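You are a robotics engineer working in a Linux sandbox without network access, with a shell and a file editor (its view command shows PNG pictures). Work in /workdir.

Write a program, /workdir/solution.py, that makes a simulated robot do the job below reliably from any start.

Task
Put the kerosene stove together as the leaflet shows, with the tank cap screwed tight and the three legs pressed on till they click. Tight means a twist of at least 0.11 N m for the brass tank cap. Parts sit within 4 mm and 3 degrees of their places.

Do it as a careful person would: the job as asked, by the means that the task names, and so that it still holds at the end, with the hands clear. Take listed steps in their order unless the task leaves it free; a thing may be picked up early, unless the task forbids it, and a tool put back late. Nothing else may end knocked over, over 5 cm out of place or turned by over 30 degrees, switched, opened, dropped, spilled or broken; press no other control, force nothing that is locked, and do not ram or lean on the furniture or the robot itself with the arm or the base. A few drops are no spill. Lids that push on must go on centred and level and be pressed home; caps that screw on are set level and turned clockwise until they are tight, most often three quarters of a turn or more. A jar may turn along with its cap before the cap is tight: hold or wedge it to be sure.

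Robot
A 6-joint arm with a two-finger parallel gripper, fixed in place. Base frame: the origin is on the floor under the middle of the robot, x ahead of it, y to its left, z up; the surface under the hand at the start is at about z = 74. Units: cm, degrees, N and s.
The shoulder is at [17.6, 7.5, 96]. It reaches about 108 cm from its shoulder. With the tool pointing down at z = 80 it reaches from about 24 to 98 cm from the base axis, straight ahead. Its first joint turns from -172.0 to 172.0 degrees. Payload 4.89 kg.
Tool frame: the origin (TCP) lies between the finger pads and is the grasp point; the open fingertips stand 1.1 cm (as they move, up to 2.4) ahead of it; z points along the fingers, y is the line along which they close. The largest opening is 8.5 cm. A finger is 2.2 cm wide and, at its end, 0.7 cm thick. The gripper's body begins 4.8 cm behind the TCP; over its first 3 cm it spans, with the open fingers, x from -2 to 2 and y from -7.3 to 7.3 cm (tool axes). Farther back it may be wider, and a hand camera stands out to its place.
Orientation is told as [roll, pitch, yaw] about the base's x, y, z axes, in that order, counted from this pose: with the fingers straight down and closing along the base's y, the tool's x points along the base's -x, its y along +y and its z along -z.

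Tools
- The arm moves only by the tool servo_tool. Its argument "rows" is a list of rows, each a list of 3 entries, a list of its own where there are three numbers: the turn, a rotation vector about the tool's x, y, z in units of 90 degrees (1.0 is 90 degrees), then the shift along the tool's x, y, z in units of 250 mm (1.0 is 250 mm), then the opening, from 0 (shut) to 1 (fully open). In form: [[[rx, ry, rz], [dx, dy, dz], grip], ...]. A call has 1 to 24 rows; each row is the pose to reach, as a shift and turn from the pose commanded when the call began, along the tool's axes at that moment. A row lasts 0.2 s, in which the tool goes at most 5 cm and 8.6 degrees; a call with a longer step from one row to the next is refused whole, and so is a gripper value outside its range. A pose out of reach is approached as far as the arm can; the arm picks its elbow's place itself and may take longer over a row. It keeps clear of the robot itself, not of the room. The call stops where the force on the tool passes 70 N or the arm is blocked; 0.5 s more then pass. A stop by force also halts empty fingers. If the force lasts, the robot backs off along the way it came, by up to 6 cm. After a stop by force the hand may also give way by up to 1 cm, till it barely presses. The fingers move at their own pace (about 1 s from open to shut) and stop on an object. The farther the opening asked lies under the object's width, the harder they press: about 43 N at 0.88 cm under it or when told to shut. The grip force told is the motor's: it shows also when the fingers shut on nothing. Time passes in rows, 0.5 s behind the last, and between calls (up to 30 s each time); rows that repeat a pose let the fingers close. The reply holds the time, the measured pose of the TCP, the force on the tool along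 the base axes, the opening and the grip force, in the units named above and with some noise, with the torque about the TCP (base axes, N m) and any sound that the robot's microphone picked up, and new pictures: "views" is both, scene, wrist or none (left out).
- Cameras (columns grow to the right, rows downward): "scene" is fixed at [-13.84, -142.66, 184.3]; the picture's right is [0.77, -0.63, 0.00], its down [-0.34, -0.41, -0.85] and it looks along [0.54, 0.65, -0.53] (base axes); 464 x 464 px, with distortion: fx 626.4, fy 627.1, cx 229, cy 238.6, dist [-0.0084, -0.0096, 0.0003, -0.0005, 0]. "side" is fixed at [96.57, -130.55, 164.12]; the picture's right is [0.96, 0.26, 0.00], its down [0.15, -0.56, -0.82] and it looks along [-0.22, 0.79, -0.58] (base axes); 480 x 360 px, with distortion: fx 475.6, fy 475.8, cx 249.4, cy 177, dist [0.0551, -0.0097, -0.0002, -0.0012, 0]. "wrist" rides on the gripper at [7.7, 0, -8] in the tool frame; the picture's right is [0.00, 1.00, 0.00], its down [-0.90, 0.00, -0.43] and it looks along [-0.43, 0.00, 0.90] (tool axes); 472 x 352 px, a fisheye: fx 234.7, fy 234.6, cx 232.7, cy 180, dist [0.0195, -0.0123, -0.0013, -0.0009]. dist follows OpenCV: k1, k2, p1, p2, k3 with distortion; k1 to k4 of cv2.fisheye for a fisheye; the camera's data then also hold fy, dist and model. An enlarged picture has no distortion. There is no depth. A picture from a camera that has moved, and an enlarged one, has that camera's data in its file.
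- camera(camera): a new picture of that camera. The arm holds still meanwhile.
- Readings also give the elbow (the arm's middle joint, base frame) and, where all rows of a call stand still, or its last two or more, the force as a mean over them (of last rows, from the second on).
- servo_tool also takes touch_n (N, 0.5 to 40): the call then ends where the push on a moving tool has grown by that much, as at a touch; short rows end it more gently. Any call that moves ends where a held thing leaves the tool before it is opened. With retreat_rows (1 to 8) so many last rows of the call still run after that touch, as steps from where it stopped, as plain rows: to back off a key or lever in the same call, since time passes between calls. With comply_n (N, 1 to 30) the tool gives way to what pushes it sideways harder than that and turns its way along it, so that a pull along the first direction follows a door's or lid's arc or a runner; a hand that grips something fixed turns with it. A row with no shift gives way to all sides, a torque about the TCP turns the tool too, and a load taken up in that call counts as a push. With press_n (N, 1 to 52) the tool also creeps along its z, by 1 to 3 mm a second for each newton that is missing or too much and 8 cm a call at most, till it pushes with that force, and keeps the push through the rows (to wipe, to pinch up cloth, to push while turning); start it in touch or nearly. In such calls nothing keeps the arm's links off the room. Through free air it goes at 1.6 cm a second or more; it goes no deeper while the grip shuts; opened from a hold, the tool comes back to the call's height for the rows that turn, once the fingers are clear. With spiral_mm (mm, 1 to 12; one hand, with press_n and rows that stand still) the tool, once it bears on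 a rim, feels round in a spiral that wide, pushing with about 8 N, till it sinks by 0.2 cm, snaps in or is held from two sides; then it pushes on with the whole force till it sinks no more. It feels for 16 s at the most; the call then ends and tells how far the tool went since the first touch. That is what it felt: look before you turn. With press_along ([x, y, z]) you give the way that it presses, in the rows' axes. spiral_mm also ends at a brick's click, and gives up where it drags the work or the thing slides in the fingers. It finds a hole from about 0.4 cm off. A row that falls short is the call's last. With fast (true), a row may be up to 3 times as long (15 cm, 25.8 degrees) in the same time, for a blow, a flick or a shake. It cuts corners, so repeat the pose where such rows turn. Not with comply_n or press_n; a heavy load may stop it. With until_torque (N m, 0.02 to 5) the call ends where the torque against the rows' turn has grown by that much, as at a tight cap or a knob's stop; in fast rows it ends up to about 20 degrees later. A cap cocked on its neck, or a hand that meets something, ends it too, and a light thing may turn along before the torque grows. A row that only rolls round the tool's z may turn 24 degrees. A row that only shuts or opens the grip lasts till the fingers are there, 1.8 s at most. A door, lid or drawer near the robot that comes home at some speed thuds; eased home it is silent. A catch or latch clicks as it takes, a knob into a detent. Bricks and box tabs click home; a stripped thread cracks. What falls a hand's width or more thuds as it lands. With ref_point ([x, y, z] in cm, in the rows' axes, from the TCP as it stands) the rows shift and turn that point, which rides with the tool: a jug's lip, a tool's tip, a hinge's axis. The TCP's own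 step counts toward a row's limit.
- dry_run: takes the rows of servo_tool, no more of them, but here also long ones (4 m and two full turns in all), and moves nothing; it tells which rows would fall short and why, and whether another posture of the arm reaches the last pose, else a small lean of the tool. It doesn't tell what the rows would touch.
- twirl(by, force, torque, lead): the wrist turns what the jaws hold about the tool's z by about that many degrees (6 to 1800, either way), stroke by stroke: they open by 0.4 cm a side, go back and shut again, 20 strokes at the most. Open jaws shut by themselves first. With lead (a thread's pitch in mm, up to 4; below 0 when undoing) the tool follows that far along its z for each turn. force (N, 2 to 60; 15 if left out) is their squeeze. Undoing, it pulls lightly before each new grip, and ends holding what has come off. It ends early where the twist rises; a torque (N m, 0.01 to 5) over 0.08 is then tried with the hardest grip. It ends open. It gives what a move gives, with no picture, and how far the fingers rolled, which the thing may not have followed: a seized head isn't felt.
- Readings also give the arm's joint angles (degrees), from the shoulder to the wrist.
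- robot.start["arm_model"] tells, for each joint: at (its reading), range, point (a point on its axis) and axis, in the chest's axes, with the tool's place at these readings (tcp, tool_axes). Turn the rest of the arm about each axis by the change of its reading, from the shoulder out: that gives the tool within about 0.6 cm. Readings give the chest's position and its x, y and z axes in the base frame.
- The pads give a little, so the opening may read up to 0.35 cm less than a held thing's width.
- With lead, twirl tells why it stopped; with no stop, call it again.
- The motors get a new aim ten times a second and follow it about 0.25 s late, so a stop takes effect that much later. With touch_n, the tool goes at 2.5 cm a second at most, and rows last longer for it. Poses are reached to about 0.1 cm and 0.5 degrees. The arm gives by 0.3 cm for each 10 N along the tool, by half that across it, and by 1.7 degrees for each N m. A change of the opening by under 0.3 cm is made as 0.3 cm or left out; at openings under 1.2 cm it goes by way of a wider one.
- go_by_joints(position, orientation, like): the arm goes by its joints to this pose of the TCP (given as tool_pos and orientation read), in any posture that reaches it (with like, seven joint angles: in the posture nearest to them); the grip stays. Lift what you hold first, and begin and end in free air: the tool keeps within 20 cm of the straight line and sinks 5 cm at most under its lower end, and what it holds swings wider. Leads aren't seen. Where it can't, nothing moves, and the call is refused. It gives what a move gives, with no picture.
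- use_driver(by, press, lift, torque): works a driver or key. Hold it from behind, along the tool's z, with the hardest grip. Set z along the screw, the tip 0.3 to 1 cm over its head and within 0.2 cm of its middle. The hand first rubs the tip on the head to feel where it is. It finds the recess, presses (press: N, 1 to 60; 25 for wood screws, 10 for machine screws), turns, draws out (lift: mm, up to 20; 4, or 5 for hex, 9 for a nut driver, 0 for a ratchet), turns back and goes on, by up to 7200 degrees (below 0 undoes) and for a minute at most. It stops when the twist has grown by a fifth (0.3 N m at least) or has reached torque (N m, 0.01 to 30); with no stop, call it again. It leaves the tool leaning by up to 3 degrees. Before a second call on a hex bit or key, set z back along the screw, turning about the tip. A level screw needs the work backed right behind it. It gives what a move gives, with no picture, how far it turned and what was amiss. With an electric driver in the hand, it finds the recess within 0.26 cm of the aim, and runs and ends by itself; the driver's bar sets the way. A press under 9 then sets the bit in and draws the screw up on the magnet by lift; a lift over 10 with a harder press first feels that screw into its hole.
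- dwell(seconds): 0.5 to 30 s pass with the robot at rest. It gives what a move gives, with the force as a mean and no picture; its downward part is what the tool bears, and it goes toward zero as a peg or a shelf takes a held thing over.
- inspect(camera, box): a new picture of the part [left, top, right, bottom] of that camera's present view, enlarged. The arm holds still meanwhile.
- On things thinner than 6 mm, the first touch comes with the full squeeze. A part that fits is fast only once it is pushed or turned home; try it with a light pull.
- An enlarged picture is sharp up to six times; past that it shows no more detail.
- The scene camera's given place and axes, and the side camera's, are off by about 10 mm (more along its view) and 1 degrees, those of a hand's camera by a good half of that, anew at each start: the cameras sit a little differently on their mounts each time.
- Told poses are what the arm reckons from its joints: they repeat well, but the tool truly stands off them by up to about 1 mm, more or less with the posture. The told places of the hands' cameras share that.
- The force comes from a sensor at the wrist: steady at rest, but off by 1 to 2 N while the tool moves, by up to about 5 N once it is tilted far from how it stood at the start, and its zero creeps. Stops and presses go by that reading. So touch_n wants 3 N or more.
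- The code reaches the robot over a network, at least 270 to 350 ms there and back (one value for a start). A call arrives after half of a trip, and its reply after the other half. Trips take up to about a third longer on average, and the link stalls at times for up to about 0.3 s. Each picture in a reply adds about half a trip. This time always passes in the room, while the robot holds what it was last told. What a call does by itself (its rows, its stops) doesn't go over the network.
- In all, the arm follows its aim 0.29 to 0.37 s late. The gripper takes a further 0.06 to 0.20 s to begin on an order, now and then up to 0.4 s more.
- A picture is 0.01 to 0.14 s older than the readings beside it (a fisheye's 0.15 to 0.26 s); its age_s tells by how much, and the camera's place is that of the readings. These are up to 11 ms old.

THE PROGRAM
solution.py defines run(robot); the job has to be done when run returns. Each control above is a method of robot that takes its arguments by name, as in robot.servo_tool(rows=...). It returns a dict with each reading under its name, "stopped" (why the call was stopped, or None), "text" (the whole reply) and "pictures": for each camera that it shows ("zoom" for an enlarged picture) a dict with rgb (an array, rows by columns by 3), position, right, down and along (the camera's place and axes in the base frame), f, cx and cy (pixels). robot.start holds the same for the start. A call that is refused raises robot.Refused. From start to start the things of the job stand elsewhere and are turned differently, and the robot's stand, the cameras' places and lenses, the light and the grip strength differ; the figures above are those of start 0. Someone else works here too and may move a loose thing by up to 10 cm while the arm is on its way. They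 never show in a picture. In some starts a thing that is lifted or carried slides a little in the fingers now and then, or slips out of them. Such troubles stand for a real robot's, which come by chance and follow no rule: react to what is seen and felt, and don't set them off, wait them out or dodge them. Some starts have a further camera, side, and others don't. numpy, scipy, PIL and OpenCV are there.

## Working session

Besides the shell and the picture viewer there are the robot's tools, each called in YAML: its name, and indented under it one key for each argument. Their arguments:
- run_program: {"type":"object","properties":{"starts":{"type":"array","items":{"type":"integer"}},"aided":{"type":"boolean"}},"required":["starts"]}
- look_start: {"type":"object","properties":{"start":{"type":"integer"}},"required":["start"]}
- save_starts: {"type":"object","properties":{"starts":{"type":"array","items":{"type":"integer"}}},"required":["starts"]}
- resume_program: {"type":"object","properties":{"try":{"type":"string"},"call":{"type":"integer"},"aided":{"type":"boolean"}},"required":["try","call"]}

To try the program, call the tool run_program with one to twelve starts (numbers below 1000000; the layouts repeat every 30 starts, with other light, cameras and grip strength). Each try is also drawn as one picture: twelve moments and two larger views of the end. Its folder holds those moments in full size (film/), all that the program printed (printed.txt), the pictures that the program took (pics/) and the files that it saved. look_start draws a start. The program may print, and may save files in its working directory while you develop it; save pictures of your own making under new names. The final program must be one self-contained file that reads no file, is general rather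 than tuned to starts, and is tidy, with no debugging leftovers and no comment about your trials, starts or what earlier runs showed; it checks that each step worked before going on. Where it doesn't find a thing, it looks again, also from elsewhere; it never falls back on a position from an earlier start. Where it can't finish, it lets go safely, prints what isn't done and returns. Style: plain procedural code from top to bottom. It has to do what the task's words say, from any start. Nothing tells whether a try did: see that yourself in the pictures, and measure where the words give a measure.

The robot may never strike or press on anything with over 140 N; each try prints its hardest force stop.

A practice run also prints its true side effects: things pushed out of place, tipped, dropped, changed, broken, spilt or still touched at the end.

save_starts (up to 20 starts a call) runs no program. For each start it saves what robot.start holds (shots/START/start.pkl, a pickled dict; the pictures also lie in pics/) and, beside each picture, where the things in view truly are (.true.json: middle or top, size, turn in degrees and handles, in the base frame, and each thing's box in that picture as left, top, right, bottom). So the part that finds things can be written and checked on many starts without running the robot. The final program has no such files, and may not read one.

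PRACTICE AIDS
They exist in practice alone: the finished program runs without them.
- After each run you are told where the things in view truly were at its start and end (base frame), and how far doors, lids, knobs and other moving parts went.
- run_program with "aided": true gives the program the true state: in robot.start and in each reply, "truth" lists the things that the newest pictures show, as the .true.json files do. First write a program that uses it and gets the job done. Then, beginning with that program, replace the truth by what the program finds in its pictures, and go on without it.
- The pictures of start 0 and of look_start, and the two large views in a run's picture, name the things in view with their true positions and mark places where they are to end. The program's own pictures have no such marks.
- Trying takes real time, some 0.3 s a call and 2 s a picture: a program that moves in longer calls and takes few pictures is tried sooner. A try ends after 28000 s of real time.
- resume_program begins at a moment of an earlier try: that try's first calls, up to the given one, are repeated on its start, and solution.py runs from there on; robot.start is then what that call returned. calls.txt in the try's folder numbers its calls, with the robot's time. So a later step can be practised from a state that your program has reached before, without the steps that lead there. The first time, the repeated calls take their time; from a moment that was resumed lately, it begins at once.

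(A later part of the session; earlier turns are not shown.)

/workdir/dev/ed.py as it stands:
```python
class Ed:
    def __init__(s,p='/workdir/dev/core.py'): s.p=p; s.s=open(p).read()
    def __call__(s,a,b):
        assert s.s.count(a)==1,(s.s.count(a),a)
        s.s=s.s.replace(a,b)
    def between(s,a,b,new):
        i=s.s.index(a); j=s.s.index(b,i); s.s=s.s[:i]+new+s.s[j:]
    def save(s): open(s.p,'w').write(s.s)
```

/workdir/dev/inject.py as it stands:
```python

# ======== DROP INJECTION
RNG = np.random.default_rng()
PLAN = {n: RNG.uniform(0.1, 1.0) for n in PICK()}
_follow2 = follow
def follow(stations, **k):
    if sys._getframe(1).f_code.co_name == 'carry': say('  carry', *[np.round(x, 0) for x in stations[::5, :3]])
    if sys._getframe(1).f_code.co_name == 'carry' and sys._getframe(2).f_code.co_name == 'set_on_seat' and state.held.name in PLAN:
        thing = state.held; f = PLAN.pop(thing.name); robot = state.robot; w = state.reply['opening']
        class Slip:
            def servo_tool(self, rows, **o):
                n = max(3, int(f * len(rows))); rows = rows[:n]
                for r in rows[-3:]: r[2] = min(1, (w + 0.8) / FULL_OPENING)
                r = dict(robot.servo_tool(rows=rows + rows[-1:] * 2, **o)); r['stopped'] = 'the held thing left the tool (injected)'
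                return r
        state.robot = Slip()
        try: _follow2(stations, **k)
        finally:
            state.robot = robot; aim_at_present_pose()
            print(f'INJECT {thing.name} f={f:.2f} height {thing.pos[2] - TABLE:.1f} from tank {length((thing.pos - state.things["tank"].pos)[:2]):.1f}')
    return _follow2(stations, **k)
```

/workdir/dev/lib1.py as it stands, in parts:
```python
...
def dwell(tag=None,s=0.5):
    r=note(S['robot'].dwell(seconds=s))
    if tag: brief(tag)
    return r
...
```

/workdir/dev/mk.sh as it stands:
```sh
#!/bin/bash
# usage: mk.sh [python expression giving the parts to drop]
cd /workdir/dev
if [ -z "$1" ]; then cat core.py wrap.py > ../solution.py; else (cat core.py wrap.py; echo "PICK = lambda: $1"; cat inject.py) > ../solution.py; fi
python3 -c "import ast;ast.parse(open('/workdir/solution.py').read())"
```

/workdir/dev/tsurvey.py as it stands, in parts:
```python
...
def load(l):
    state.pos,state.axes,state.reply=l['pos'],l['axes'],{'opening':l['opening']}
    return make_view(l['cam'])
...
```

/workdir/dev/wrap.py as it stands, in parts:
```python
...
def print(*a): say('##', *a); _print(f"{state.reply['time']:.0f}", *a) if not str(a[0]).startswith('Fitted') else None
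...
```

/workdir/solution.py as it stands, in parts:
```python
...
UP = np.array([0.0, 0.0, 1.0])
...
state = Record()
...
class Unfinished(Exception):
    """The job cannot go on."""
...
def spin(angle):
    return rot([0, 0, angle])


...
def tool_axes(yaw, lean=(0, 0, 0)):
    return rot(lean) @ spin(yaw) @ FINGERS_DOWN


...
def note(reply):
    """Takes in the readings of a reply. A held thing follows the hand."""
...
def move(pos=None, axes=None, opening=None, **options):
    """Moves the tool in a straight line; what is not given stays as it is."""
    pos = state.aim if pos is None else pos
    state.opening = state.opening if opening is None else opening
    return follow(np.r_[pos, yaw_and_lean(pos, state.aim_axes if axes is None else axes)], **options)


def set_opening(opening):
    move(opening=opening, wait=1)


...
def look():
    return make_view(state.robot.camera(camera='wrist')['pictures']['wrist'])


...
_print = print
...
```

```bash
cd /workdir; python3 - <<'E'
import pickle
for s in (104,106,110,108):
    L=pickle.load(open(f'runs/036_start{s}/log.pkl','rb'))
    for l in L[-2:]:
        print(s,l['tag'],round(l['time']),[(u['name'][-8:],u['centre'],u['yaw'],{k:v for k,v in u.items() if k not in ('name','centre','yaw','size','foot_top_z','box')}) for u in l['truth'] if 'tank' in u['name']])
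E
grep -l "twirl" dev/*.py; grep -n "twirl\|torque" dev/e[0-9]*.py dev/m[0-9].py | cut -c1-220 | head -20
```

```text
104 g gap_over_seat 104 [('ove tank', [66.9, -1.2, 79.1], -90.0, {'tilt': 0}), ('tank cap', [56.7, -3.0, 81.6], -164.0, {'tilt': 0})]
104 g screw_tight 179 [('ove tank', [67.0, -1.6, 79.1], -92.0, {'tilt': 0}), ('tank cap', [56.7, -3.0, 81.2], -159.0, {'tilt': 0})]
106 g gap_over_seat 104 [('ove tank', [73.0, -3.3, 79.1], -86.0, {'tilt': 0}), ('tank cap', [62.9, -5.8, 81.6], 107.0, {'tilt': 0})]
106 g screw_tight 178 [('ove tank', [73.2, -3.9, 79.1], -90.0, {'tilt': 0}), ('tank cap', [62.9, -5.8, 81.2], 112.0, {'tilt': 0})]
110 g gap_over_seat 115 [('ove tank', [70.0, 0.0, 79.1], -90.0, {'tilt': 0}), ('tank cap', [59.8, -1.8, 81.6], 58.0, {'tilt': 0})]
110 g screw_tight 189 [('ove tank', [70.0, 0.0, 79.1], -90.0, {'tilt': 0}), ('tank cap', [59.8, -1.9, 81.2], 51.0, {'tilt': 0})]
108 g gap_over_seat 106 [('ove tank', [65.0, -10.0, 79.1], -90.0, {'tilt': 0}), ('tank cap', [54.8, -11.8, 81.6], -135.0, {'tilt': 0})]
108 g screw_tight 172 [('ove tank', [65.0, -10.0, 79.1], -90.0, {'tilt': 0}), ('tank cap', [54.8, -11.8, 81.2], -132.0, {'tilt': 0})]
dev/a1.py
dev/core.py
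dev/core_021.py
dev/core_023.py
dev/core_024.py
dev/core_025a.py
dev/core_030.py
dev/core_031.py
dev/core_035.py
dev/e5.py
dev/e7.py
dev/wrap.py
dev/e4.py:10:        r=move(R=ori(100-20*(k+1)),astep=10,press_n=5,until_torque=0.2,tag=f'turn{k}')
dev/e4.py:11:        if r['stopped'] and 'torque' in r['stopped']: break
dev/e5.py:9:        r=move(R=ori(140-20*(k+1)),astep=10,press_n=5,until_torque=0.2,tag=f'turn{k}')
dev/e5.py:10:        if r['stopped'] and 'torque' in r['stopped']: break
dev/e5.py:13:    r=note(robot.twirl(by=400,force=30,torque=0.2,lead=2)); print(r['text']); sync();look('cap','tank')
dev/e7.py:8:    r=move(R=ori(0),astep=15,press_n=4,until_torque=0.2,tag=f'turn');look('cap','tank')
dev/e7.py:9:    move(R=ori(-80),astep=15,press_n=4,until_torque=0.2,tag=f'turn');look('cap','tank')
dev/e7.py:11:        r=note(robot.twirl(by=300,force=30,torque=0.2,lead=2)); brief('twirl'); sync();look('cap','tank')
```

```bash
cd /workdir; dev/mk.sh; cat >> solution.py <<'E'

_tight = screw_tight
def screw_tight():
    _tight()
    _print([t[-62:] for t in TXT if 'twirl' in t])
    cap = state.things['cap']
    pos = np.r_[state.pos[:2], cap.pos[2] + 2.55]
    move(axes=tool_axes(0)); move(pos, step=1, touch_n=5)
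    def tq(n=3): return float(np.mean([note(state.robot.dwell(seconds=0.5))['wrist_torque'][2] for _ in range(n)]))
    def yaws(): look(); return [u['yaw'] for u in state.truth if 'tank' in u['name']]
    t0 = tq(6); y = yaws()
    set_opening(0); move(wait=3)
    out = [('grip', round(tq() - t0, 2))]
    for d in [-1, -1] + [2] * 16:
        move(axes=spin(d) @ state.aim_axes, wait=2)
        out.append((state.reply['orientation'][2], round(tq() - t0, 2)))
    _print(y, out, yaws())
    set_opening(5); move(state.aim + 7 * UP)
    raise Unfinished('measured')
E
```

```text
(no output)
```

run_program:
  starts: [108,106,112]
  aided: true

```text
start 108: the program ran to its end; ended at 314 s after 144 calls; force stops 0; side effects: none; picture: runs/037_start108/film.png
truly, at the start (base frame, cm): stove tank middle [65.0, -10.0, 79.1], turned -90.0 degrees; narrow flame sleeve middle [53.8, -39.7, 77.3], turned 136.0 degrees; wide flame sleeve middle [67.7, -57.3, 78.1], turned 36.0 degrees; heat jacket middle [84.7, -58.5, 78.9], turned 95.0 degrees; flame spreader middle [42.0, -7.3, 75.1], turned -41.0 degrees; stove top ring middle [74.1, 20.6, 74.8], turned -71.0 degrees; pan support middle [74.0, -33.5, 75.6], turned -45.0 degrees; brass tank cap middle [38.7, 3.2, 74.7], turned -134.0 degrees; stove leg middle [54.5, 23.3, 82.6], turned -90.0 degrees; stove leg middle [54.5, 17.5, 82.6], turned -90.0 degrees; stove leg middle [54.5, 11.7, 82.6], turned -90.0 degrees; peg board middle [54.5, 17.5, 75.4], turned -90.0 degrees
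truly, at the end (base frame, cm): stove tank middle [65.0, -10.0, 79.1], turned -90.0 degrees; narrow flame sleeve middle [53.8, -39.7, 77.3], turned 136.0 degrees; wide flame sleeve middle [67.7, -57.3, 78.1], turned 36.0 degrees; heat jacket middle [84.7, -58.5, 78.9], turned 95.0 degrees; flame spreader middle [42.0, -7.3, 75.1], turned -41.0 degrees; stove top ring middle [74.1, 20.6, 74.8], turned -71.0 degrees; pan support middle [74.0, -33.5, 75.6], turned -45.0 degrees; brass tank cap middle [54.8, -11.8, 81.2], turned -104.0 degrees; stove leg middle [54.5, 23.3, 82.6], turned -90.0 degrees; stove leg middle [54.5, 17.5, 82.6], turned -90.0 degrees; stove leg middle [54.5, 11.7, 82.6], turned -90.0 degrees; peg board middle [54.5, 17.5, 75.4], turned -90.0 degrees; stove leaflet middle [95.7, -12.1, 87.3], turned -89.0 degrees
[' 114.1   twirl 400 400.0 None None', '147.0 the twist at the wrist rose to the torque asked for None']
[-90.0, -131.0] [('grip', 0.15), (-0.6, 0.18), (-1.3, 0.2), (-0.3, -0.04), (1.7, -0.07), (3.7, -0.07), (5.8, -0.03), (7.8, -0.14), (9.6, -0.14), (11.7, -0.08), (13.8, -0.08), (15.7, -0.1), (17.9, -0.09), (19.9, -0.07), (22.0, -0.06), (24.1, -0.04), (26.0, -0.04), (28.0, -0.03), (30.0, -0.01)] [-90.0, -104.0]
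311 Stopped: measured. Not done: cap, narrow sleeve, spreader, wide sleeve, jacket, leg 1, leg 2, leg 3, top ring, pan support
cpu 26 pics 23

start 106: the program ran to its end; ended at 328 s after 143 calls; force stops 0; side effects: none; picture: runs/037_start106/film.png
truly, at the start (base frame, cm): stove tank middle [73.0, -3.3, 79.1], turned -86.0 degrees; narrow flame sleeve middle [59.3, -39.7, 77.3], turned -101.0 degrees; wide flame sleeve middle [62.3, -58.0, 78.1], turned -47.0 degrees; heat jacket middle [82.3, -50.2, 78.9], turned -91.0 degrees; flame spreader middle [53.5, -2.4, 75.1], turned -177.0 degrees; stove top ring middle [84.1, 34.8, 74.8], turned 167.0 degrees; pan support middle [79.0, -28.5, 75.6], turned -45.0 degrees; brass tank cap middle [44.7, 9.7, 74.7], turned 108.0 degrees; stove leg middle [59.5, 28.3, 82.6], turned -90.0 degrees; stove leg middle [59.5, 22.5, 82.6], turned -90.0 degrees; stove leg middle [59.5, 16.7, 82.6], turned -90.0 degrees; peg board middle [59.5, 22.5, 75.4], turned -90.0 degrees
truly, at the end (base frame, cm): stove tank middle [73.4, -3.7, 79.1], turned -90.0 degrees; narrow flame sleeve middle [59.3, -39.7, 77.3], turned -101.0 degrees; wide flame sleeve middle [62.3, -58.0, 78.1], turned -47.0 degrees; heat jacket middle [82.3, -50.2, 78.9], turned -91.0 degrees; flame spreader middle [53.5, -2.4, 75.1], turned -177.0 degrees; stove top ring middle [84.1, 34.8, 74.8], turned 167.0 degrees; pan support middle [79.0, -28.5, 75.6], turned -45.0 degrees; brass tank cap middle [63.1, -5.5, 81.2], turned 135.0 degrees; stove leg middle [59.5, 28.3, 82.6], turned -90.0 degrees; stove leg middle [59.5, 22.5, 82.6], turned -90.0 degrees; stove leg middle [59.5, 16.7, 82.6], turned -90.0 degrees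; peg board middle [59.5, 22.5, 75.4], turned -90.0 degrees; stove leaflet middle [99.9, -5.0, 87.3], turned -90.0 degrees
[' 125.8   twirl 400 400.0 None None', '196.0 the twist at the wrist rose to the torque asked for None']
[-90.0, 107.0] [('grip', 0.11), (-0.8, 0.16), (-1.7, 0.16), (-0.5, -0.07), (1.5, -0.12), (3.5, -0.08), (5.5, -0.11), (7.4, -0.12), (9.5, -0.1), (11.4, -0.1), (13.6, -0.08), (15.4, -0.08), (17.6, -0.07), (19.5, -0.05), (21.7, -0.04), (23.7, -0.04), (25.6, -0.01), (27.6, -0.0), (29.5, -0.0)] [-90.0, 135.0]
325 Stopped: measured. Not done: cap, narrow sleeve, spreader, wide sleeve, jacket, leg 1, leg 2, leg 3, top ring, pan support
cpu 24 pics 23

start 112: the program ran to its end; ended at 306 s after 140 calls; force stops 0; side effects: none; picture: runs/037_start112/film.png
truly, at the start (base frame, cm): stove tank middle [70.0, -5.0, 79.1], turned -90.0 degrees; narrow flame sleeve middle [45.6, -38.3, 77.3], turned -128.0 degrees; wide flame sleeve middle [65.2, -54.7, 78.1], turned -102.0 degrees; heat jacket middle [88.6, -54.2, 78.9], turned 148.0 degrees; flame spreader middle [50.4, -17.2, 75.1], turned 114.0 degrees; stove top ring middle [74.9, 27.4, 74.8], turned -73.0 degrees; pan support middle [79.0, -28.5, 75.6], turned -45.0 degrees; brass tank cap middle [49.7, 0.9, 74.7], turned 8.0 degrees; stove leg middle [53.7, 29.9, 82.6], turned -86.0 degrees; stove leg middle [54.2, 24.1, 82.6], turned -86.0 degrees; stove leg middle [54.6, 18.3, 82.6], turned -86.0 degrees; peg board middle [54.2, 24.1, 75.4], turned -86.0 degrees
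truly, at the end (base frame, cm): stove tank middle [70.0, -5.1, 79.1], turned -90.0 degrees; narrow flame sleeve middle [45.6, -38.3, 77.3], turned -128.0 degrees; wide flame sleeve middle [65.2, -54.7, 78.1], turned -102.0 degrees; heat jacket middle [88.6, -54.2, 78.9], turned 148.0 degrees; flame spreader middle [50.4, -17.2, 75.1], turned 114.0 degrees; stove top ring middle [74.9, 27.4, 74.8], turned -73.0 degrees; pan support middle [79.0, -28.5, 75.6], turned -45.0 degrees; brass tank cap middle [59.7, -6.8, 81.2], turned 58.0 degrees; stove leg middle [53.7, 29.9, 82.6], turned -86.0 degrees; stove leg middle [54.2, 24.1, 82.6], turned -86.0 degrees; stove leg middle [54.6, 18.3, 82.6], turned -86.0 degrees; peg board middle [54.2, 24.1, 75.4], turned -86.0 degrees; stove leaflet middle [101.1, -4.9, 87.3], turned -91.0 degrees
[' 106.1   twirl 400 400.0 None None', '191.0 the twist at the wrist rose to the torque asked for None']
[-90.0, 29.0] [('grip', 0.01), (-0.6, 0.17), (-1.9, 0.15), (-0.4, -0.11), (1.5, -0.11), (3.5, -0.12), (5.4, -0.12), (7.4, -0.12), (9.6, -0.12), (11.5, -0.11), (13.6, -0.08), (15.5, -0.09), (17.5, -0.06), (19.5, -0.06), (21.5, -0.02), (23.6, -0.01), (25.6, -0.03), (27.7, -0.02), (29.7, -0.02)] [-90.0, 58.0]
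303 Stopped: measured. Not done: cap, narrow sleeve, spreader, wide sleeve, jacket, leg 1, leg 2, leg 3, top ring, pan support
cpu 27 pics 23
```

```bash
cd /workdir; dev/mk.sh
```

```text
(no output)
```

run_program:
  starts: [114,115,116,117,118,119,120,121,122,123,124,125]

```text
start 114: the program ran to its end; ended at 629 s after 292 calls; force stops 0; side effects: none; picture: runs/038_start114/film.png
truly, at the start (base frame, cm): stove tank middle [66.5, -13.8, 79.1], turned -84.0 degrees; narrow flame sleeve middle [50.7, -46.1, 77.3], turned -64.0 degrees; wide flame sleeve middle [47.4, -66.8, 78.1], turned -71.0 degrees; heat jacket middle [82.3, -64.5, 78.9], turned 122.0 degrees; flame spreader middle [36.5, -22.9, 75.1], turned 4.0 degrees; stove top ring middle [75.8, 27.2, 74.8], turned 171.0 degrees; pan support middle [71.9, -42.8, 75.6], turned 103.0 degrees; brass tank cap middle [41.1, -11.2, 74.7], turned -15.0 degrees; stove leg middle [56.2, 19.1, 82.6], turned -94.0 degrees; stove leg middle [55.9, 13.3, 82.6], turned -94.0 degrees; stove leg middle [55.5, 7.5, 82.6], turned -94.0 degrees; peg board middle [55.9, 13.3, 75.4], turned -94.0 degrees
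truly, at the end (base frame, cm): stove tank middle [66.3, -13.7, 79.1], turned -84.0 degrees; narrow flame sleeve middle [66.3, -13.8, 86.7], turned -5.0 degrees; wide flame sleeve middle [66.2, -13.8, 87.5], turned 5.0 degrees; heat jacket middle [66.2, -13.7, 88.3], turned -108.0 degrees; flame spreader middle [66.3, -13.8, 90.5], turned 60.0 degrees; stove top ring middle [66.4, -13.8, 93.0], turned 155.0 degrees; pan support middle [66.4, -13.7, 94.1], turned 96.0 degrees; brass tank cap middle [56.3, -16.5, 81.2], turned 16.0 degrees; stove leg middle [61.8, -23.6, 86.2], turned -43.0 degrees; stove leg middle [60.0, -5.0, 86.2], turned 136.0 degrees; stove leg middle [77.0, -12.7, 86.2], turned 36.0 degrees; stove leaflet middle [94.9, -3.5, 87.3], turned -99.0 degrees; peg board middle [55.8, 13.3, 75.4], turned -94.0 degrees
626 The stove is put together.
cpu 45 pics 96

start 115: the program ran to its end; ended at 636 s after 301 calls; force stops 0; side effects: none; picture: runs/038_start115/film.png
truly, at the start (base frame, cm): stove tank middle [65.0, 5.0, 79.1], turned -90.0 degrees; narrow flame sleeve middle [44.4, -25.2, 77.3], turned 79.0 degrees; wide flame sleeve middle [47.5, -39.3, 78.1], turned -171.0 degrees; heat jacket middle [72.8, -44.4, 78.9], turned -8.0 degrees; flame spreader middle [40.3, -7.5, 75.1], turned 104.0 degrees; stove top ring middle [64.1, 37.4, 74.8], turned -82.0 degrees; pan support middle [74.0, -18.5, 75.6], turned -45.0 degrees; brass tank cap middle [45.2, 45.1, 74.7], turned 108.0 degrees; stove leg middle [43.2, 25.9, 82.6], turned -100.0 degrees; stove leg middle [42.2, 20.2, 82.6], turned -100.0 degrees; stove leg middle [41.2, 14.5, 82.6], turned -100.0 degrees
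truly, at the end (base frame, cm): stove tank middle [64.9, 4.4, 79.1], turned -95.0 degrees; narrow flame sleeve middle [64.9, 4.4, 86.7], turned 125.0 degrees; wide flame sleeve middle [64.8, 4.4, 87.5], turned -109.0 degrees; heat jacket middle [64.9, 4.3, 88.3], turned 38.0 degrees; flame spreader middle [64.9, 4.4, 90.5], turned 136.0 degrees; stove top ring middle [64.8, 4.4, 93.0], turned -94.0 degrees; pan support middle [64.9, 4.4, 94.1], turned -4.0 degrees; brass tank cap middle [54.5, 3.4, 81.2], turned 82.0 degrees; stove leg middle [58.7, -4.5, 86.2], turned -75.0 degrees; stove leg middle [60.3, 14.1, 86.2], turned 135.0 degrees; stove leg middle [75.6, 3.5, 86.2], turned -114.0 degrees; stove leaflet middle [95.0, 0.7, 87.3], turned -90.0 degrees; peg board middle [42.2, 20.2, 75.4], turned -100.0 degrees
336 Again: the jacket is no longer where it was seen.
634 The stove is put together.
cpu 45 pics 97

start 116: the program ran to its end; ended at 635 s after 300 calls; force stops 0; side effects: none; picture: runs/038_start116/film.png
truly, at the start (base frame, cm): stove tank middle [75.0, 0.0, 79.1], turned -90.0 degrees; narrow flame sleeve middle [57.4, -36.0, 77.3], turned 22.0 degrees; wide flame sleeve middle [54.6, -48.9, 78.1], turned -105.0 degrees; heat jacket middle [97.3, -47.0, 78.9], turned -93.0 degrees; flame spreader middle [51.8, -0.8, 75.1], turned -135.0 degrees; stove top ring middle [84.2, 32.8, 74.8], turned -86.0 degrees; pan support middle [82.5, -24.2, 75.6], turned -50.0 degrees; brass tank cap middle [64.8, 46.1, 74.7], turned 160.0 degrees; stove leg middle [58.7, 30.3, 82.6], turned -105.0 degrees; stove leg middle [57.2, 24.7, 82.6], turned -105.0 degrees; stove leg middle [55.8, 19.1, 82.6], turned -105.0 degrees
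truly, at the end (base frame, cm): stove tank middle [75.0, -0.8, 79.1], turned -95.0 degrees; narrow flame sleeve middle [75.1, -0.8, 86.7], turned 81.0 degrees; wide flame sleeve middle [75.0, -0.8, 87.5], turned -44.0 degrees; heat jacket middle [75.1, -0.9, 88.3], turned 24.0 degrees; flame spreader middle [75.0, -0.8, 90.5], turned -120.0 degrees; stove top ring middle [75.1, -0.8, 93.0], turned -95.0 degrees; pan support middle [75.1, -0.8, 94.1], turned -5.0 degrees; brass tank cap middle [64.7, -1.7, 81.2], turned 126.0 degrees; stove leg middle [68.8, -9.7, 86.2], turned -63.0 degrees; stove leg middle [70.5, 9.0, 86.2], turned 130.0 degrees; stove leg middle [85.8, -1.8, 86.2], turned -120.0 degrees; stove leaflet middle [104.4, 12.2, 87.3], turned -105.0 degrees
633 The stove is put together.
cpu 43 pics 95

start 117: the program ran to its end; ended at 686 s after 297 calls; force stops 0; side effects: none; picture: runs/038_start117/film.png
truly, at the start (base frame, cm): stove tank middle [73.9, 1.0, 79.1], turned -94.0 degrees; narrow flame sleeve middle [58.3, -30.8, 77.3], turned 121.0 degrees; wide flame sleeve middle [50.1, -42.9, 78.1], turned 90.0 degrees; heat jacket middle [72.9, -52.0, 78.9], turned 62.0 degrees; flame spreader middle [48.4, -14.1, 75.1], turned 2.0 degrees; stove top ring middle [74.2, 34.3, 74.8], turned 87.0 degrees; pan support middle [79.0, -23.5, 75.6], turned -45.0 degrees; brass tank cap middle [53.7, 33.6, 74.7], turned -119.0 degrees; stove leg middle [47.1, 24.4, 82.6], turned -55.0 degrees; stove leg middle [50.4, 19.6, 82.6], turned -55.0 degrees; stove leg middle [53.8, 14.9, 82.6], turned -55.0 degrees
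truly, at the end (base frame, cm): stove tank middle [73.8, 0.5, 79.1], turned -98.0 degrees; narrow flame sleeve middle [73.9, 0.5, 86.7], turned -179.0 degrees; wide flame sleeve middle [73.8, 0.4, 87.5], turned 150.0 degrees; heat jacket middle [73.9, 0.4, 88.3], turned 108.0 degrees; flame spreader middle [73.8, 0.5, 90.5], turned 30.0 degrees; stove top ring middle [73.9, 0.4, 93.0], turned 22.0 degrees; pan support middle [73.9, 0.4, 94.1], turned -8.0 degrees; brass tank cap middle [63.4, 0.0, 81.2], turned -148.0 degrees; stove leg middle [67.2, -8.1, 86.2], turned -16.0 degrees; stove leg middle [69.7, 10.4, 86.2], turned -77.0 degrees; stove leg middle [84.5, -1.0, 86.2], turned 33.0 degrees; stove leaflet middle [100.5, -2.8, 87.3], turned -88.0 degrees
245 Again: the spreader is no longer where it was seen.
683 The stove is put together.
cpu 46 pics 98

start 118: the program ran to its end; ended at 625 s after 284 calls; force stops 0; side effects: none; picture: runs/038_start118/film.png
truly, at the start (base frame, cm): stove tank middle [70.0, -5.0, 79.1], turned -90.0 degrees; narrow flame sleeve middle [58.7, -37.6, 77.3], turned 28.0 degrees; wide flame sleeve middle [50.0, -49.8, 78.1], turned 177.0 degrees; heat jacket middle [84.5, -57.2, 78.9], turned -60.0 degrees; flame spreader middle [39.0, -12.9, 75.1], turned 140.0 degrees; stove top ring middle [78.7, 28.3, 74.8], turned -73.0 degrees; pan support middle [79.0, -28.5, 75.6], turned -45.0 degrees; brass tank cap middle [49.2, 7.6, 74.7], turned 94.0 degrees; stove leg middle [59.5, 28.3, 82.6], turned -90.0 degrees; stove leg middle [59.5, 22.5, 82.6], turned -90.0 degrees; stove leg middle [59.5, 16.7, 82.6], turned -90.0 degrees
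truly, at the end (base frame, cm): stove tank middle [70.0, -5.2, 79.1], turned -91.0 degrees; narrow flame sleeve middle [70.1, -5.2, 86.7], turned 87.0 degrees; wide flame sleeve middle [70.1, -5.2, 87.5], turned -122.0 degrees; heat jacket middle [70.0, -5.2, 88.3], turned 66.0 degrees; flame spreader middle [70.1, -5.2, 90.5], turned -179.0 degrees; stove top ring middle [70.0, -5.3, 93.0], turned -92.0 degrees; pan support middle [70.0, -5.3, 94.1], turned -1.0 degrees; brass tank cap middle [59.7, -6.8, 81.2], turned 81.0 degrees; stove leg middle [64.4, -14.5, 86.2], turned -45.0 degrees; stove leg middle [64.8, 4.2, 86.2], turned 133.0 degrees; stove leg middle [80.8, -5.5, 86.2], turned -116.0 degrees; stove leaflet middle [100.6, -9.9, 87.3], turned -90.0 degrees; peg board middle [59.5, 22.5, 75.4], turned -90.0 degrees
622 The stove is put together.
cpu 45 pics 95

start 119: the program ran to its end; ended at 659 s after 291 calls; force stops 0; side effects: none; picture: runs/038_start119/film.png
truly, at the start (base frame, cm): stove tank middle [65.0, 0.0, 79.1], turned -90.0 degrees; narrow flame sleeve middle [34.7, -19.2, 77.3], turned 166.0 degrees; wide flame sleeve middle [46.0, -43.8, 78.1], turned 149.0 degrees; heat jacket middle [74.2, -51.5, 78.9], turned 114.0 degrees; flame spreader middle [52.4, -24.4, 75.1], turned -64.0 degrees; stove top ring middle [74.3, 30.9, 74.8], turned -52.0 degrees; pan support middle [74.0, -23.5, 75.6], turned -45.0 degrees; brass tank cap middle [63.6, 52.0, 74.7], turned -134.0 degrees; stove leg middle [51.3, 29.0, 82.6], turned -109.0 degrees; stove leg middle [49.5, 23.6, 82.6], turned -109.0 degrees; stove leg middle [47.6, 18.1, 82.6], turned -109.0 degrees; peg board middle [49.5, 23.6, 75.4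], turned -109.0 degrees
truly, at the end (base frame, cm): stove tank middle [64.9, -0.2, 79.1], turned -93.0 degrees; narrow flame sleeve middle [64.9, -0.2, 86.7], turned -150.0 degrees; wide flame sleeve middle [64.9, 0.0, 87.5], turned -150.0 degrees; heat jacket middle [64.9, -0.2, 88.3], turned 159.0 degrees; flame spreader middle [64.9, -0.2, 90.5], turned -30.0 degrees; stove top ring middle [64.9, -0.2, 93.0], turned -93.0 degrees; pan support middle [65.0, -0.2, 94.1], turned -3.0 degrees; brass tank cap middle [54.6, -1.5, 81.2], turned -166.0 degrees; stove leg middle [59.1, -9.2, 86.2], turned -67.0 degrees; stove leg middle [60.0, 9.5, 86.2], turned 128.0 degrees; stove leg middle [75.7, -0.7, 86.2], turned -124.0 degrees; stove leaflet middle [95.7, -5.4, 87.3], turned -90.0 degrees; peg board middle [49.4, 23.6, 75.4], turned -109.0 degrees
656 The stove is put together.
cpu 43 pics 96

start 120: the program ran to its end; ended at 610 s after 290 calls; force stops 0; side effects: none; picture: runs/038_start120/film.png
truly, at the start (base frame, cm): stove tank middle [75.0, -5.0, 79.1], turned -90.0 degrees; narrow flame sleeve middle [60.5, -24.9, 77.3], turned -99.0 degrees; wide flame sleeve middle [73.7, -56.8, 78.1], turned 2.0 degrees; heat jacket middle [95.1, -54.8, 78.9], turned 40.0 degrees; flame spreader middle [52.2, -8.7, 75.1], turned -94.0 degrees; stove top ring middle [83.4, 25.6, 74.8], turned -71.0 degrees; pan support middle [83.3, -29.6, 75.6], turned -50.0 degrees; brass tank cap middle [52.5, -0.1, 74.7], turned 138.0 degrees; stove leg middle [63.4, 24.2, 82.6], turned -113.0 degrees; stove leg middle [61.1, 18.8, 82.6], turned -113.0 degrees; stove leg middle [58.8, 13.5, 82.6], turned -113.0 degrees
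truly, at the end (base frame, cm): stove tank middle [75.2, -5.1, 79.1], turned -90.0 degrees; narrow flame sleeve middle [75.2, -5.0, 86.7], turned -69.0 degrees; wide flame sleeve middle [75.2, -5.1, 87.5], turned 47.0 degrees; heat jacket middle [75.2, -5.1, 88.3], turned 160.0 degrees; flame spreader middle [75.2, -5.0, 90.5], turned -75.0 degrees; stove top ring middle [75.2, -5.2, 93.0], turned -90.0 degrees; pan support middle [75.2, -5.1, 94.1], turned -90.0 degrees; brass tank cap middle [65.0, -7.0, 81.2], turned -157.0 degrees; stove leg middle [69.9, -14.5, 86.2], turned -68.0 degrees; stove leg middle [69.8, 4.2, 86.2], turned 142.0 degrees; stove leg middle [86.0, -5.0, 86.2], turned -107.0 degrees; stove leaflet middle [104.9, -5.0, 87.3], turned -90.0 degrees; peg board middle [61.1, 18.9, 75.4], turned -113.0 degrees
608 The stove is put together.
cpu 47 pics 96

start 121: the program ran to its end; ended at 634 s after 291 calls; force stops 0; side effects: none; picture: runs/038_start121/film.png
truly, at the start (base frame, cm): stove tank middle [70.0, 0.0, 79.1], turned -90.0 degrees; narrow flame sleeve middle [54.9, -31.5, 77.3], turned -87.0 degrees; wide flame sleeve middle [50.2, -45.6, 78.1], turned 128.0 degrees; heat jacket middle [80.7, -49.4, 78.9], turned 155.0 degrees; flame spreader middle [48.6, -11.5, 75.1], turned -52.0 degrees; stove top ring middle [77.2, 31.3, 74.8], turned -76.0 degrees; pan support middle [79.0, -23.5, 75.6], turned -45.0 degrees; brass tank cap middle [55.2, 46.4, 74.7], turned 81.0 degrees; stove leg middle [52.9, 29.8, 82.6], turned -93.0 degrees; stove leg middle [52.6, 24.0, 82.6], turned -93.0 degrees; stove leg middle [52.2, 18.2, 82.6], turned -93.0 degrees
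truly, at the end (base frame, cm): stove tank middle [70.4, -0.1, 79.1], turned -89.0 degrees; narrow flame sleeve middle [70.4, -0.1, 86.7], turned -43.0 degrees; wide flame sleeve middle [70.3, 0.0, 87.5], turned -171.0 degrees; heat jacket middle [70.4, 0.0, 88.3], turned -160.0 degrees; flame spreader middle [70.4, -0.1, 90.5], turned -29.0 degrees; stove top ring middle [70.3, -0.1, 93.0], turned -89.0 degrees; pan support middle [70.4, -0.1, 94.1], turned -89.0 degrees; brass tank cap middle [60.1, -2.0, 81.2], turned 54.0 degrees; stove leg middle [65.0, -9.5, 86.2], turned -47.0 degrees; stove leg middle [64.9, 9.2, 86.2], turned 132.0 degrees; stove leg middle [81.2, 0.0, 86.2], turned -118.0 degrees; stove leaflet middle [100.6, -2.5, 87.3], turned -91.0 degrees
632 The stove is put together.
cpu 45 pics 97

start 122: the program ran to its end; ended at 657 s after 299 calls; force stops 0; side effects: none; picture: runs/038_start122/film.png
truly, at the start (base frame, cm): stove tank middle [75.0, -15.0, 79.1], turned -90.0 degrees; narrow flame sleeve middle [55.9, -38.9, 77.3], turned -143.0 degrees; wide flame sleeve middle [70.3, -59.3, 78.1], turned 152.0 degrees; heat jacket middle [92.0, -64.2, 78.9], turned 176.0 degrees; flame spreader middle [53.0, -15.5, 75.1], turned 10.0 degrees; stove top ring middle [82.6, 16.3, 74.8], turned -75.0 degrees; pan support middle [79.9, -37.9, 75.6], turned -67.0 degrees; brass tank cap middle [55.7, 13.7, 74.7], turned -110.0 degrees; stove leg middle [63.9, 16.7, 82.6], turned -88.0 degrees; stove leg middle [64.1, 10.9, 82.6], turned -88.0 degrees; stove leg middle [64.3, 5.1, 82.6], turned -88.0 degrees
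truly, at the end (base frame, cm): stove tank middle [75.3, -14.9, 79.1], turned -91.0 degrees; narrow flame sleeve middle [75.3, -14.9, 86.7], turned -99.0 degrees; wide flame sleeve middle [75.3, -15.0, 87.5], turned -147.0 degrees; heat jacket middle [75.4, -14.8, 88.3], turned -60.0 degrees; flame spreader middle [75.4, -14.9, 90.5], turned 45.0 degrees; stove top ring middle [75.4, -15.0, 93.0], turned -91.0 degrees; pan support middle [75.4, -14.9, 94.1], turned -1.0 degrees; brass tank cap middle [65.1, -16.5, 81.2], turned -167.0 degrees; stove leg middle [69.8, -24.2, 86.2], turned -29.0 degrees; stove leg middle [70.1, -5.4, 86.2], turned -73.0 degrees; stove leg middle [86.1, -15.1, 86.2], turned 40.0 degrees; stove leaflet middle [106.1, -14.6, 87.3], turned -92.0 degrees; peg board middle [64.1, 10.9, 75.4], turned -88.0 degrees
600 Again: the pan support is no longer where it was seen.
655 The stove is put together.
cpu 46 pics 97

start 123: the program ran to its end; ended at 730 s after 322 calls; force stops 0; side effects: none; picture: runs/038_start123/film.png
truly, at the start (base frame, cm): stove tank middle [75.0, 0.0, 79.1], turned -90.0 degrees; narrow flame sleeve middle [66.5, -28.4, 77.3], turned -87.0 degrees; wide flame sleeve middle [55.4, -45.2, 78.1], turned 29.0 degrees; heat jacket middle [83.6, -47.3, 78.9], turned 173.0 degrees; flame spreader middle [47.0, -13.7, 75.1], turned 148.0 degrees; stove top ring middle [84.3, 32.1, 74.8], turned -83.0 degrees; pan support middle [83.2, -25.5, 75.6], turned 100.0 degrees; brass tank cap middle [61.2, 41.6, 74.7], turned -48.0 degrees; stove leg middle [52.0, 28.2, 82.6], turned -73.0 degrees; stove leg middle [53.7, 22.6, 82.6], turned -73.0 degrees; stove leg middle [55.4, 17.1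, 82.6], turned -73.0 degrees
truly, at the end (base frame, cm): stove tank middle [75.1, -0.4, 79.1], turned -92.0 degrees; narrow flame sleeve middle [75.0, -0.5, 86.7], turned -128.0 degrees; wide flame sleeve middle [75.0, -0.4, 87.5], turned 89.0 degrees; heat jacket middle [75.1, -0.4, 88.3], turned -132.0 degrees; flame spreader middle [75.0, -0.5, 90.5], turned -180.0 degrees; stove top ring middle [75.1, -0.4, 93.0], turned -92.0 degrees; pan support middle [75.0, -0.3, 94.1], turned 179.0 degrees; brass tank cap middle [64.8, -2.0, 81.2], turned -40.0 degrees; stove leg middle [69.4, -9.6, 86.2], turned -29.0 degrees; stove leg middle [69.9, 9.1, 86.2], turned -74.0 degrees; stove leg middle [85.9, -0.7, 86.2], turned 36.0 degrees; stove leaflet middle [106.0, -1.5, 87.3], turned -88.0 degrees
81 Again: the cap is no longer where it was seen.
222 Again: the narrow sleeve left the fingers.
727 The stove is put together.
cpu 47 pics 108

start 124: the program ran to its end; ended at 621 s after 294 calls; force stops 0; side effects: none; picture: runs/038_start124/film.png
truly, at the start (base frame, cm): stove tank middle [70.0, -5.0, 79.1], turned -90.0 degrees; narrow flame sleeve middle [54.6, -31.6, 77.3], turned -8.0 degrees; wide flame sleeve middle [62.0, -53.9, 78.1], turned -160.0 degrees; heat jacket middle [79.1, -51.6, 78.9], turned -108.0 degrees; flame spreader middle [45.8, -4.7, 75.1], turned 34.0 degrees; stove top ring middle [80.7, 27.3, 74.8], turned -80.0 degrees; pan support middle [79.0, -28.5, 75.6], turned -45.0 degrees; brass tank cap middle [52.2, 46.0, 74.7], turned 73.0 degrees; stove leg middle [59.1, 25.3, 82.6], turned -93.0 degrees; stove leg middle [58.8, 19.6, 82.6], turned -93.0 degrees; stove leg middle [58.5, 13.8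, 82.6], turned -93.0 degrees; peg board middle [58.8, 19.6, 75.4], turned -93.0 degrees
truly, at the end (base frame, cm): stove tank middle [70.2, -6.0, 79.1], turned -95.0 degrees; narrow flame sleeve middle [70.3, -6.0, 86.7], turned 37.0 degrees; wide flame sleeve middle [70.3, -6.0, 87.5], turned -100.0 degrees; heat jacket middle [70.2, -6.1, 88.3], turned -62.0 degrees; flame spreader middle [70.2, -6.0, 90.5], turned 46.0 degrees; stove top ring middle [70.3, -6.1, 93.0], turned -95.0 degrees; pan support middle [70.3, -6.1, 94.1], turned -5.0 degrees; brass tank cap middle [59.8, -6.9, 81.2], turned 44.0 degrees; stove leg middle [64.0, -14.8, 86.2], turned -53.0 degrees; stove leg middle [65.6, 3.8, 86.2], turned 126.0 degrees; stove leg middle [80.9, -7.0, 86.2], turned -124.0 degrees; stove leaflet middle [101.3, -11.1, 87.3], turned -91.0 degrees; peg board middle [58.8, 19.6, 75.4], turned -93.0 degrees
619 The stove is put together.
cpu 44 pics 97

start 125: the program ran to its end; ended at 685 s after 290 calls; force stops 0; side effects: none; picture: runs/038_start125/film.png
truly, at the start (base frame, cm): stove tank middle [75.0, 0.0, 79.1], turned -90.0 degrees; narrow flame sleeve middle [64.9, -29.0, 77.3], turned -92.0 degrees; wide flame sleeve middle [57.3, -43.3, 78.1], turned 81.0 degrees; heat jacket middle [99.6, -48.2, 78.9], turned -32.0 degrees; flame spreader middle [63.6, -18.2, 75.1], turned -92.0 degrees; stove top ring middle [83.7, 33.5, 74.8], turned -68.0 degrees; pan support middle [84.0, -23.5, 75.6], turned -45.0 degrees; brass tank cap middle [63.2, 41.3, 74.7], turned 81.0 degrees; stove leg middle [62.4, 28.7, 82.6], turned -125.0 degrees; stove leg middle [59.1, 24.0, 82.6], turned -125.0 degrees; stove leg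 middle [55.8, 19.2, 82.6], turned -125.0 degrees; peg board middle [59.1, 24.0, 75.4], turned -125.0 degrees
truly, at the end (base frame, cm): stove tank middle [74.8, -0.6, 79.1], turned -95.0 degrees; narrow flame sleeve middle [74.8, -0.5, 86.7], turned -46.0 degrees; wide flame sleeve middle [74.9, -0.6, 87.5], turned 127.0 degrees; heat jacket middle [74.8, -0.6, 88.3], turned 83.0 degrees; flame spreader middle [74.9, -0.6, 90.5], turned -61.0 degrees; stove top ring middle [74.8, -0.6, 93.0], turned -95.0 degrees; pan support middle [74.9, -0.6, 94.1], turned -6.0 degrees; brass tank cap middle [64.4, -1.4, 81.2], turned 49.0 degrees; stove leg middle [68.6, -9.4, 86.2], turned -83.0 degrees; stove leg middle [70.3, 9.2, 86.2], turned 124.0 degrees; stove leg middle [85.6, -1.5, 86.2], turned -127.0 degrees; stove leaflet middle [104.0, 12.4, 87.3], turned -101.0 degrees; peg board middle [59.1, 24.0, 75.4], turned -125.0 degrees
682 The stove is put together.
cpu 43 pics 97
```

```bash
cd /workdir; python3 - <<'E'
import ast,re
src=open('dev/core.py').read(); t=ast.parse(src)
names=[n.name for n in t.body if isinstance(n,(ast.FunctionDef,ast.ClassDef))]+[x.id for n in t.body if isinstance(n,ast.Assign) for tg in n.targets for x in ast.walk(tg) if isinstance(x,ast.Name)]
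used=[x.id for x in ast.walk(t) if isinstance(x,ast.Name) and isinstance(x.ctx,ast.Load)]
print('unused globals',[n for n in names if n not in used])
for f in t.body:
    if isinstance(f,ast.FunctionDef):
        st={x.id for x in ast.walk(f) if isinstance(x,ast.Name) and isinstance(x.ctx,ast.Store)}|{a.arg for a in f.args.args}
        ld={x.id for x in ast.walk(f) if isinstance(x,ast.Name) and isinstance(x.ctx,ast.Load)}
        u=st-ld-{'_'}
        if u: print(f.name,'unused',u)
print('long',[(i+1,len(l)) for i,l in enumerate(src.split('\n')) if len(l)>122])
print(re.findall(r'.*(?:truth|open\(|pickle|start \d|trial|debug).*',src))
print(len(src.split('\n')))
E
grep -n "^ *#" dev/core.py | grep -v -- "-----" | cut -c1-170; cp dev/core.py solution.py; cp dev/core.py dev/core_final1.py
```

```text
unused globals ['run']
long [(772, 124)]
[]
1519
125:# period: the turn after which a part looks the same (0 if round). skin: circles (radius, z) that show its colour.
126:# rims: circles that show as edges from afar.
165:# Lowest and highest (brightness, red / green, blue / green) with the table top taken as white,
166:# and the share of a part's skin that usually shows the colour.
202:# A flat part that has landed upside down is taken by its rim and stood on its edge, from where it tips upright.
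203:# The pan support then leans on the fingers, and sinks as they draw away level.
704:        # The ends of a lying cap look alike from above, so it keeps the direction that was guessed.
997:            # The leaflet slopes up behind the tank.
1050:        # A far sleeve is pinched by its near wall with the hand leaning outward, and swings into line with the fingers.
1091:    # After repeated failures other grasps get their turn.
1160:    # The pads bring the part square to themselves, and its wall or its middle between them.
1213:    # The thing must clear obstacles even if it slides down as far as the fingers still touch it.
1381:    # The tank may have turned a little about the cap, which stayed under the hand.
```

```bash
cd /workdir/dev; python3 - <<'E'
from ed import Ed
e=Ed()
e("""    path = [(row[:3], tool_axes(row[3], row[4:])) for row in np.transpose([np.interp(ticks, times, c) for c in stations.T])]
""","""    points = np.transpose([np.interp(ticks, times, column) for column in stations.T])
    path = [(point[:3], tool_axes(point[3], point[4:])) for point in points]
""")
e.save()
E
cd ..; cp dev/core.py solution.py; cp dev/core.py dev/core_final1.py; python3 -c "import ast;ast.parse(open('solution.py').read())"; md5sum solution.py
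```

```text
575ef10a8be833e879955adbf1ee90d6  solution.py
```

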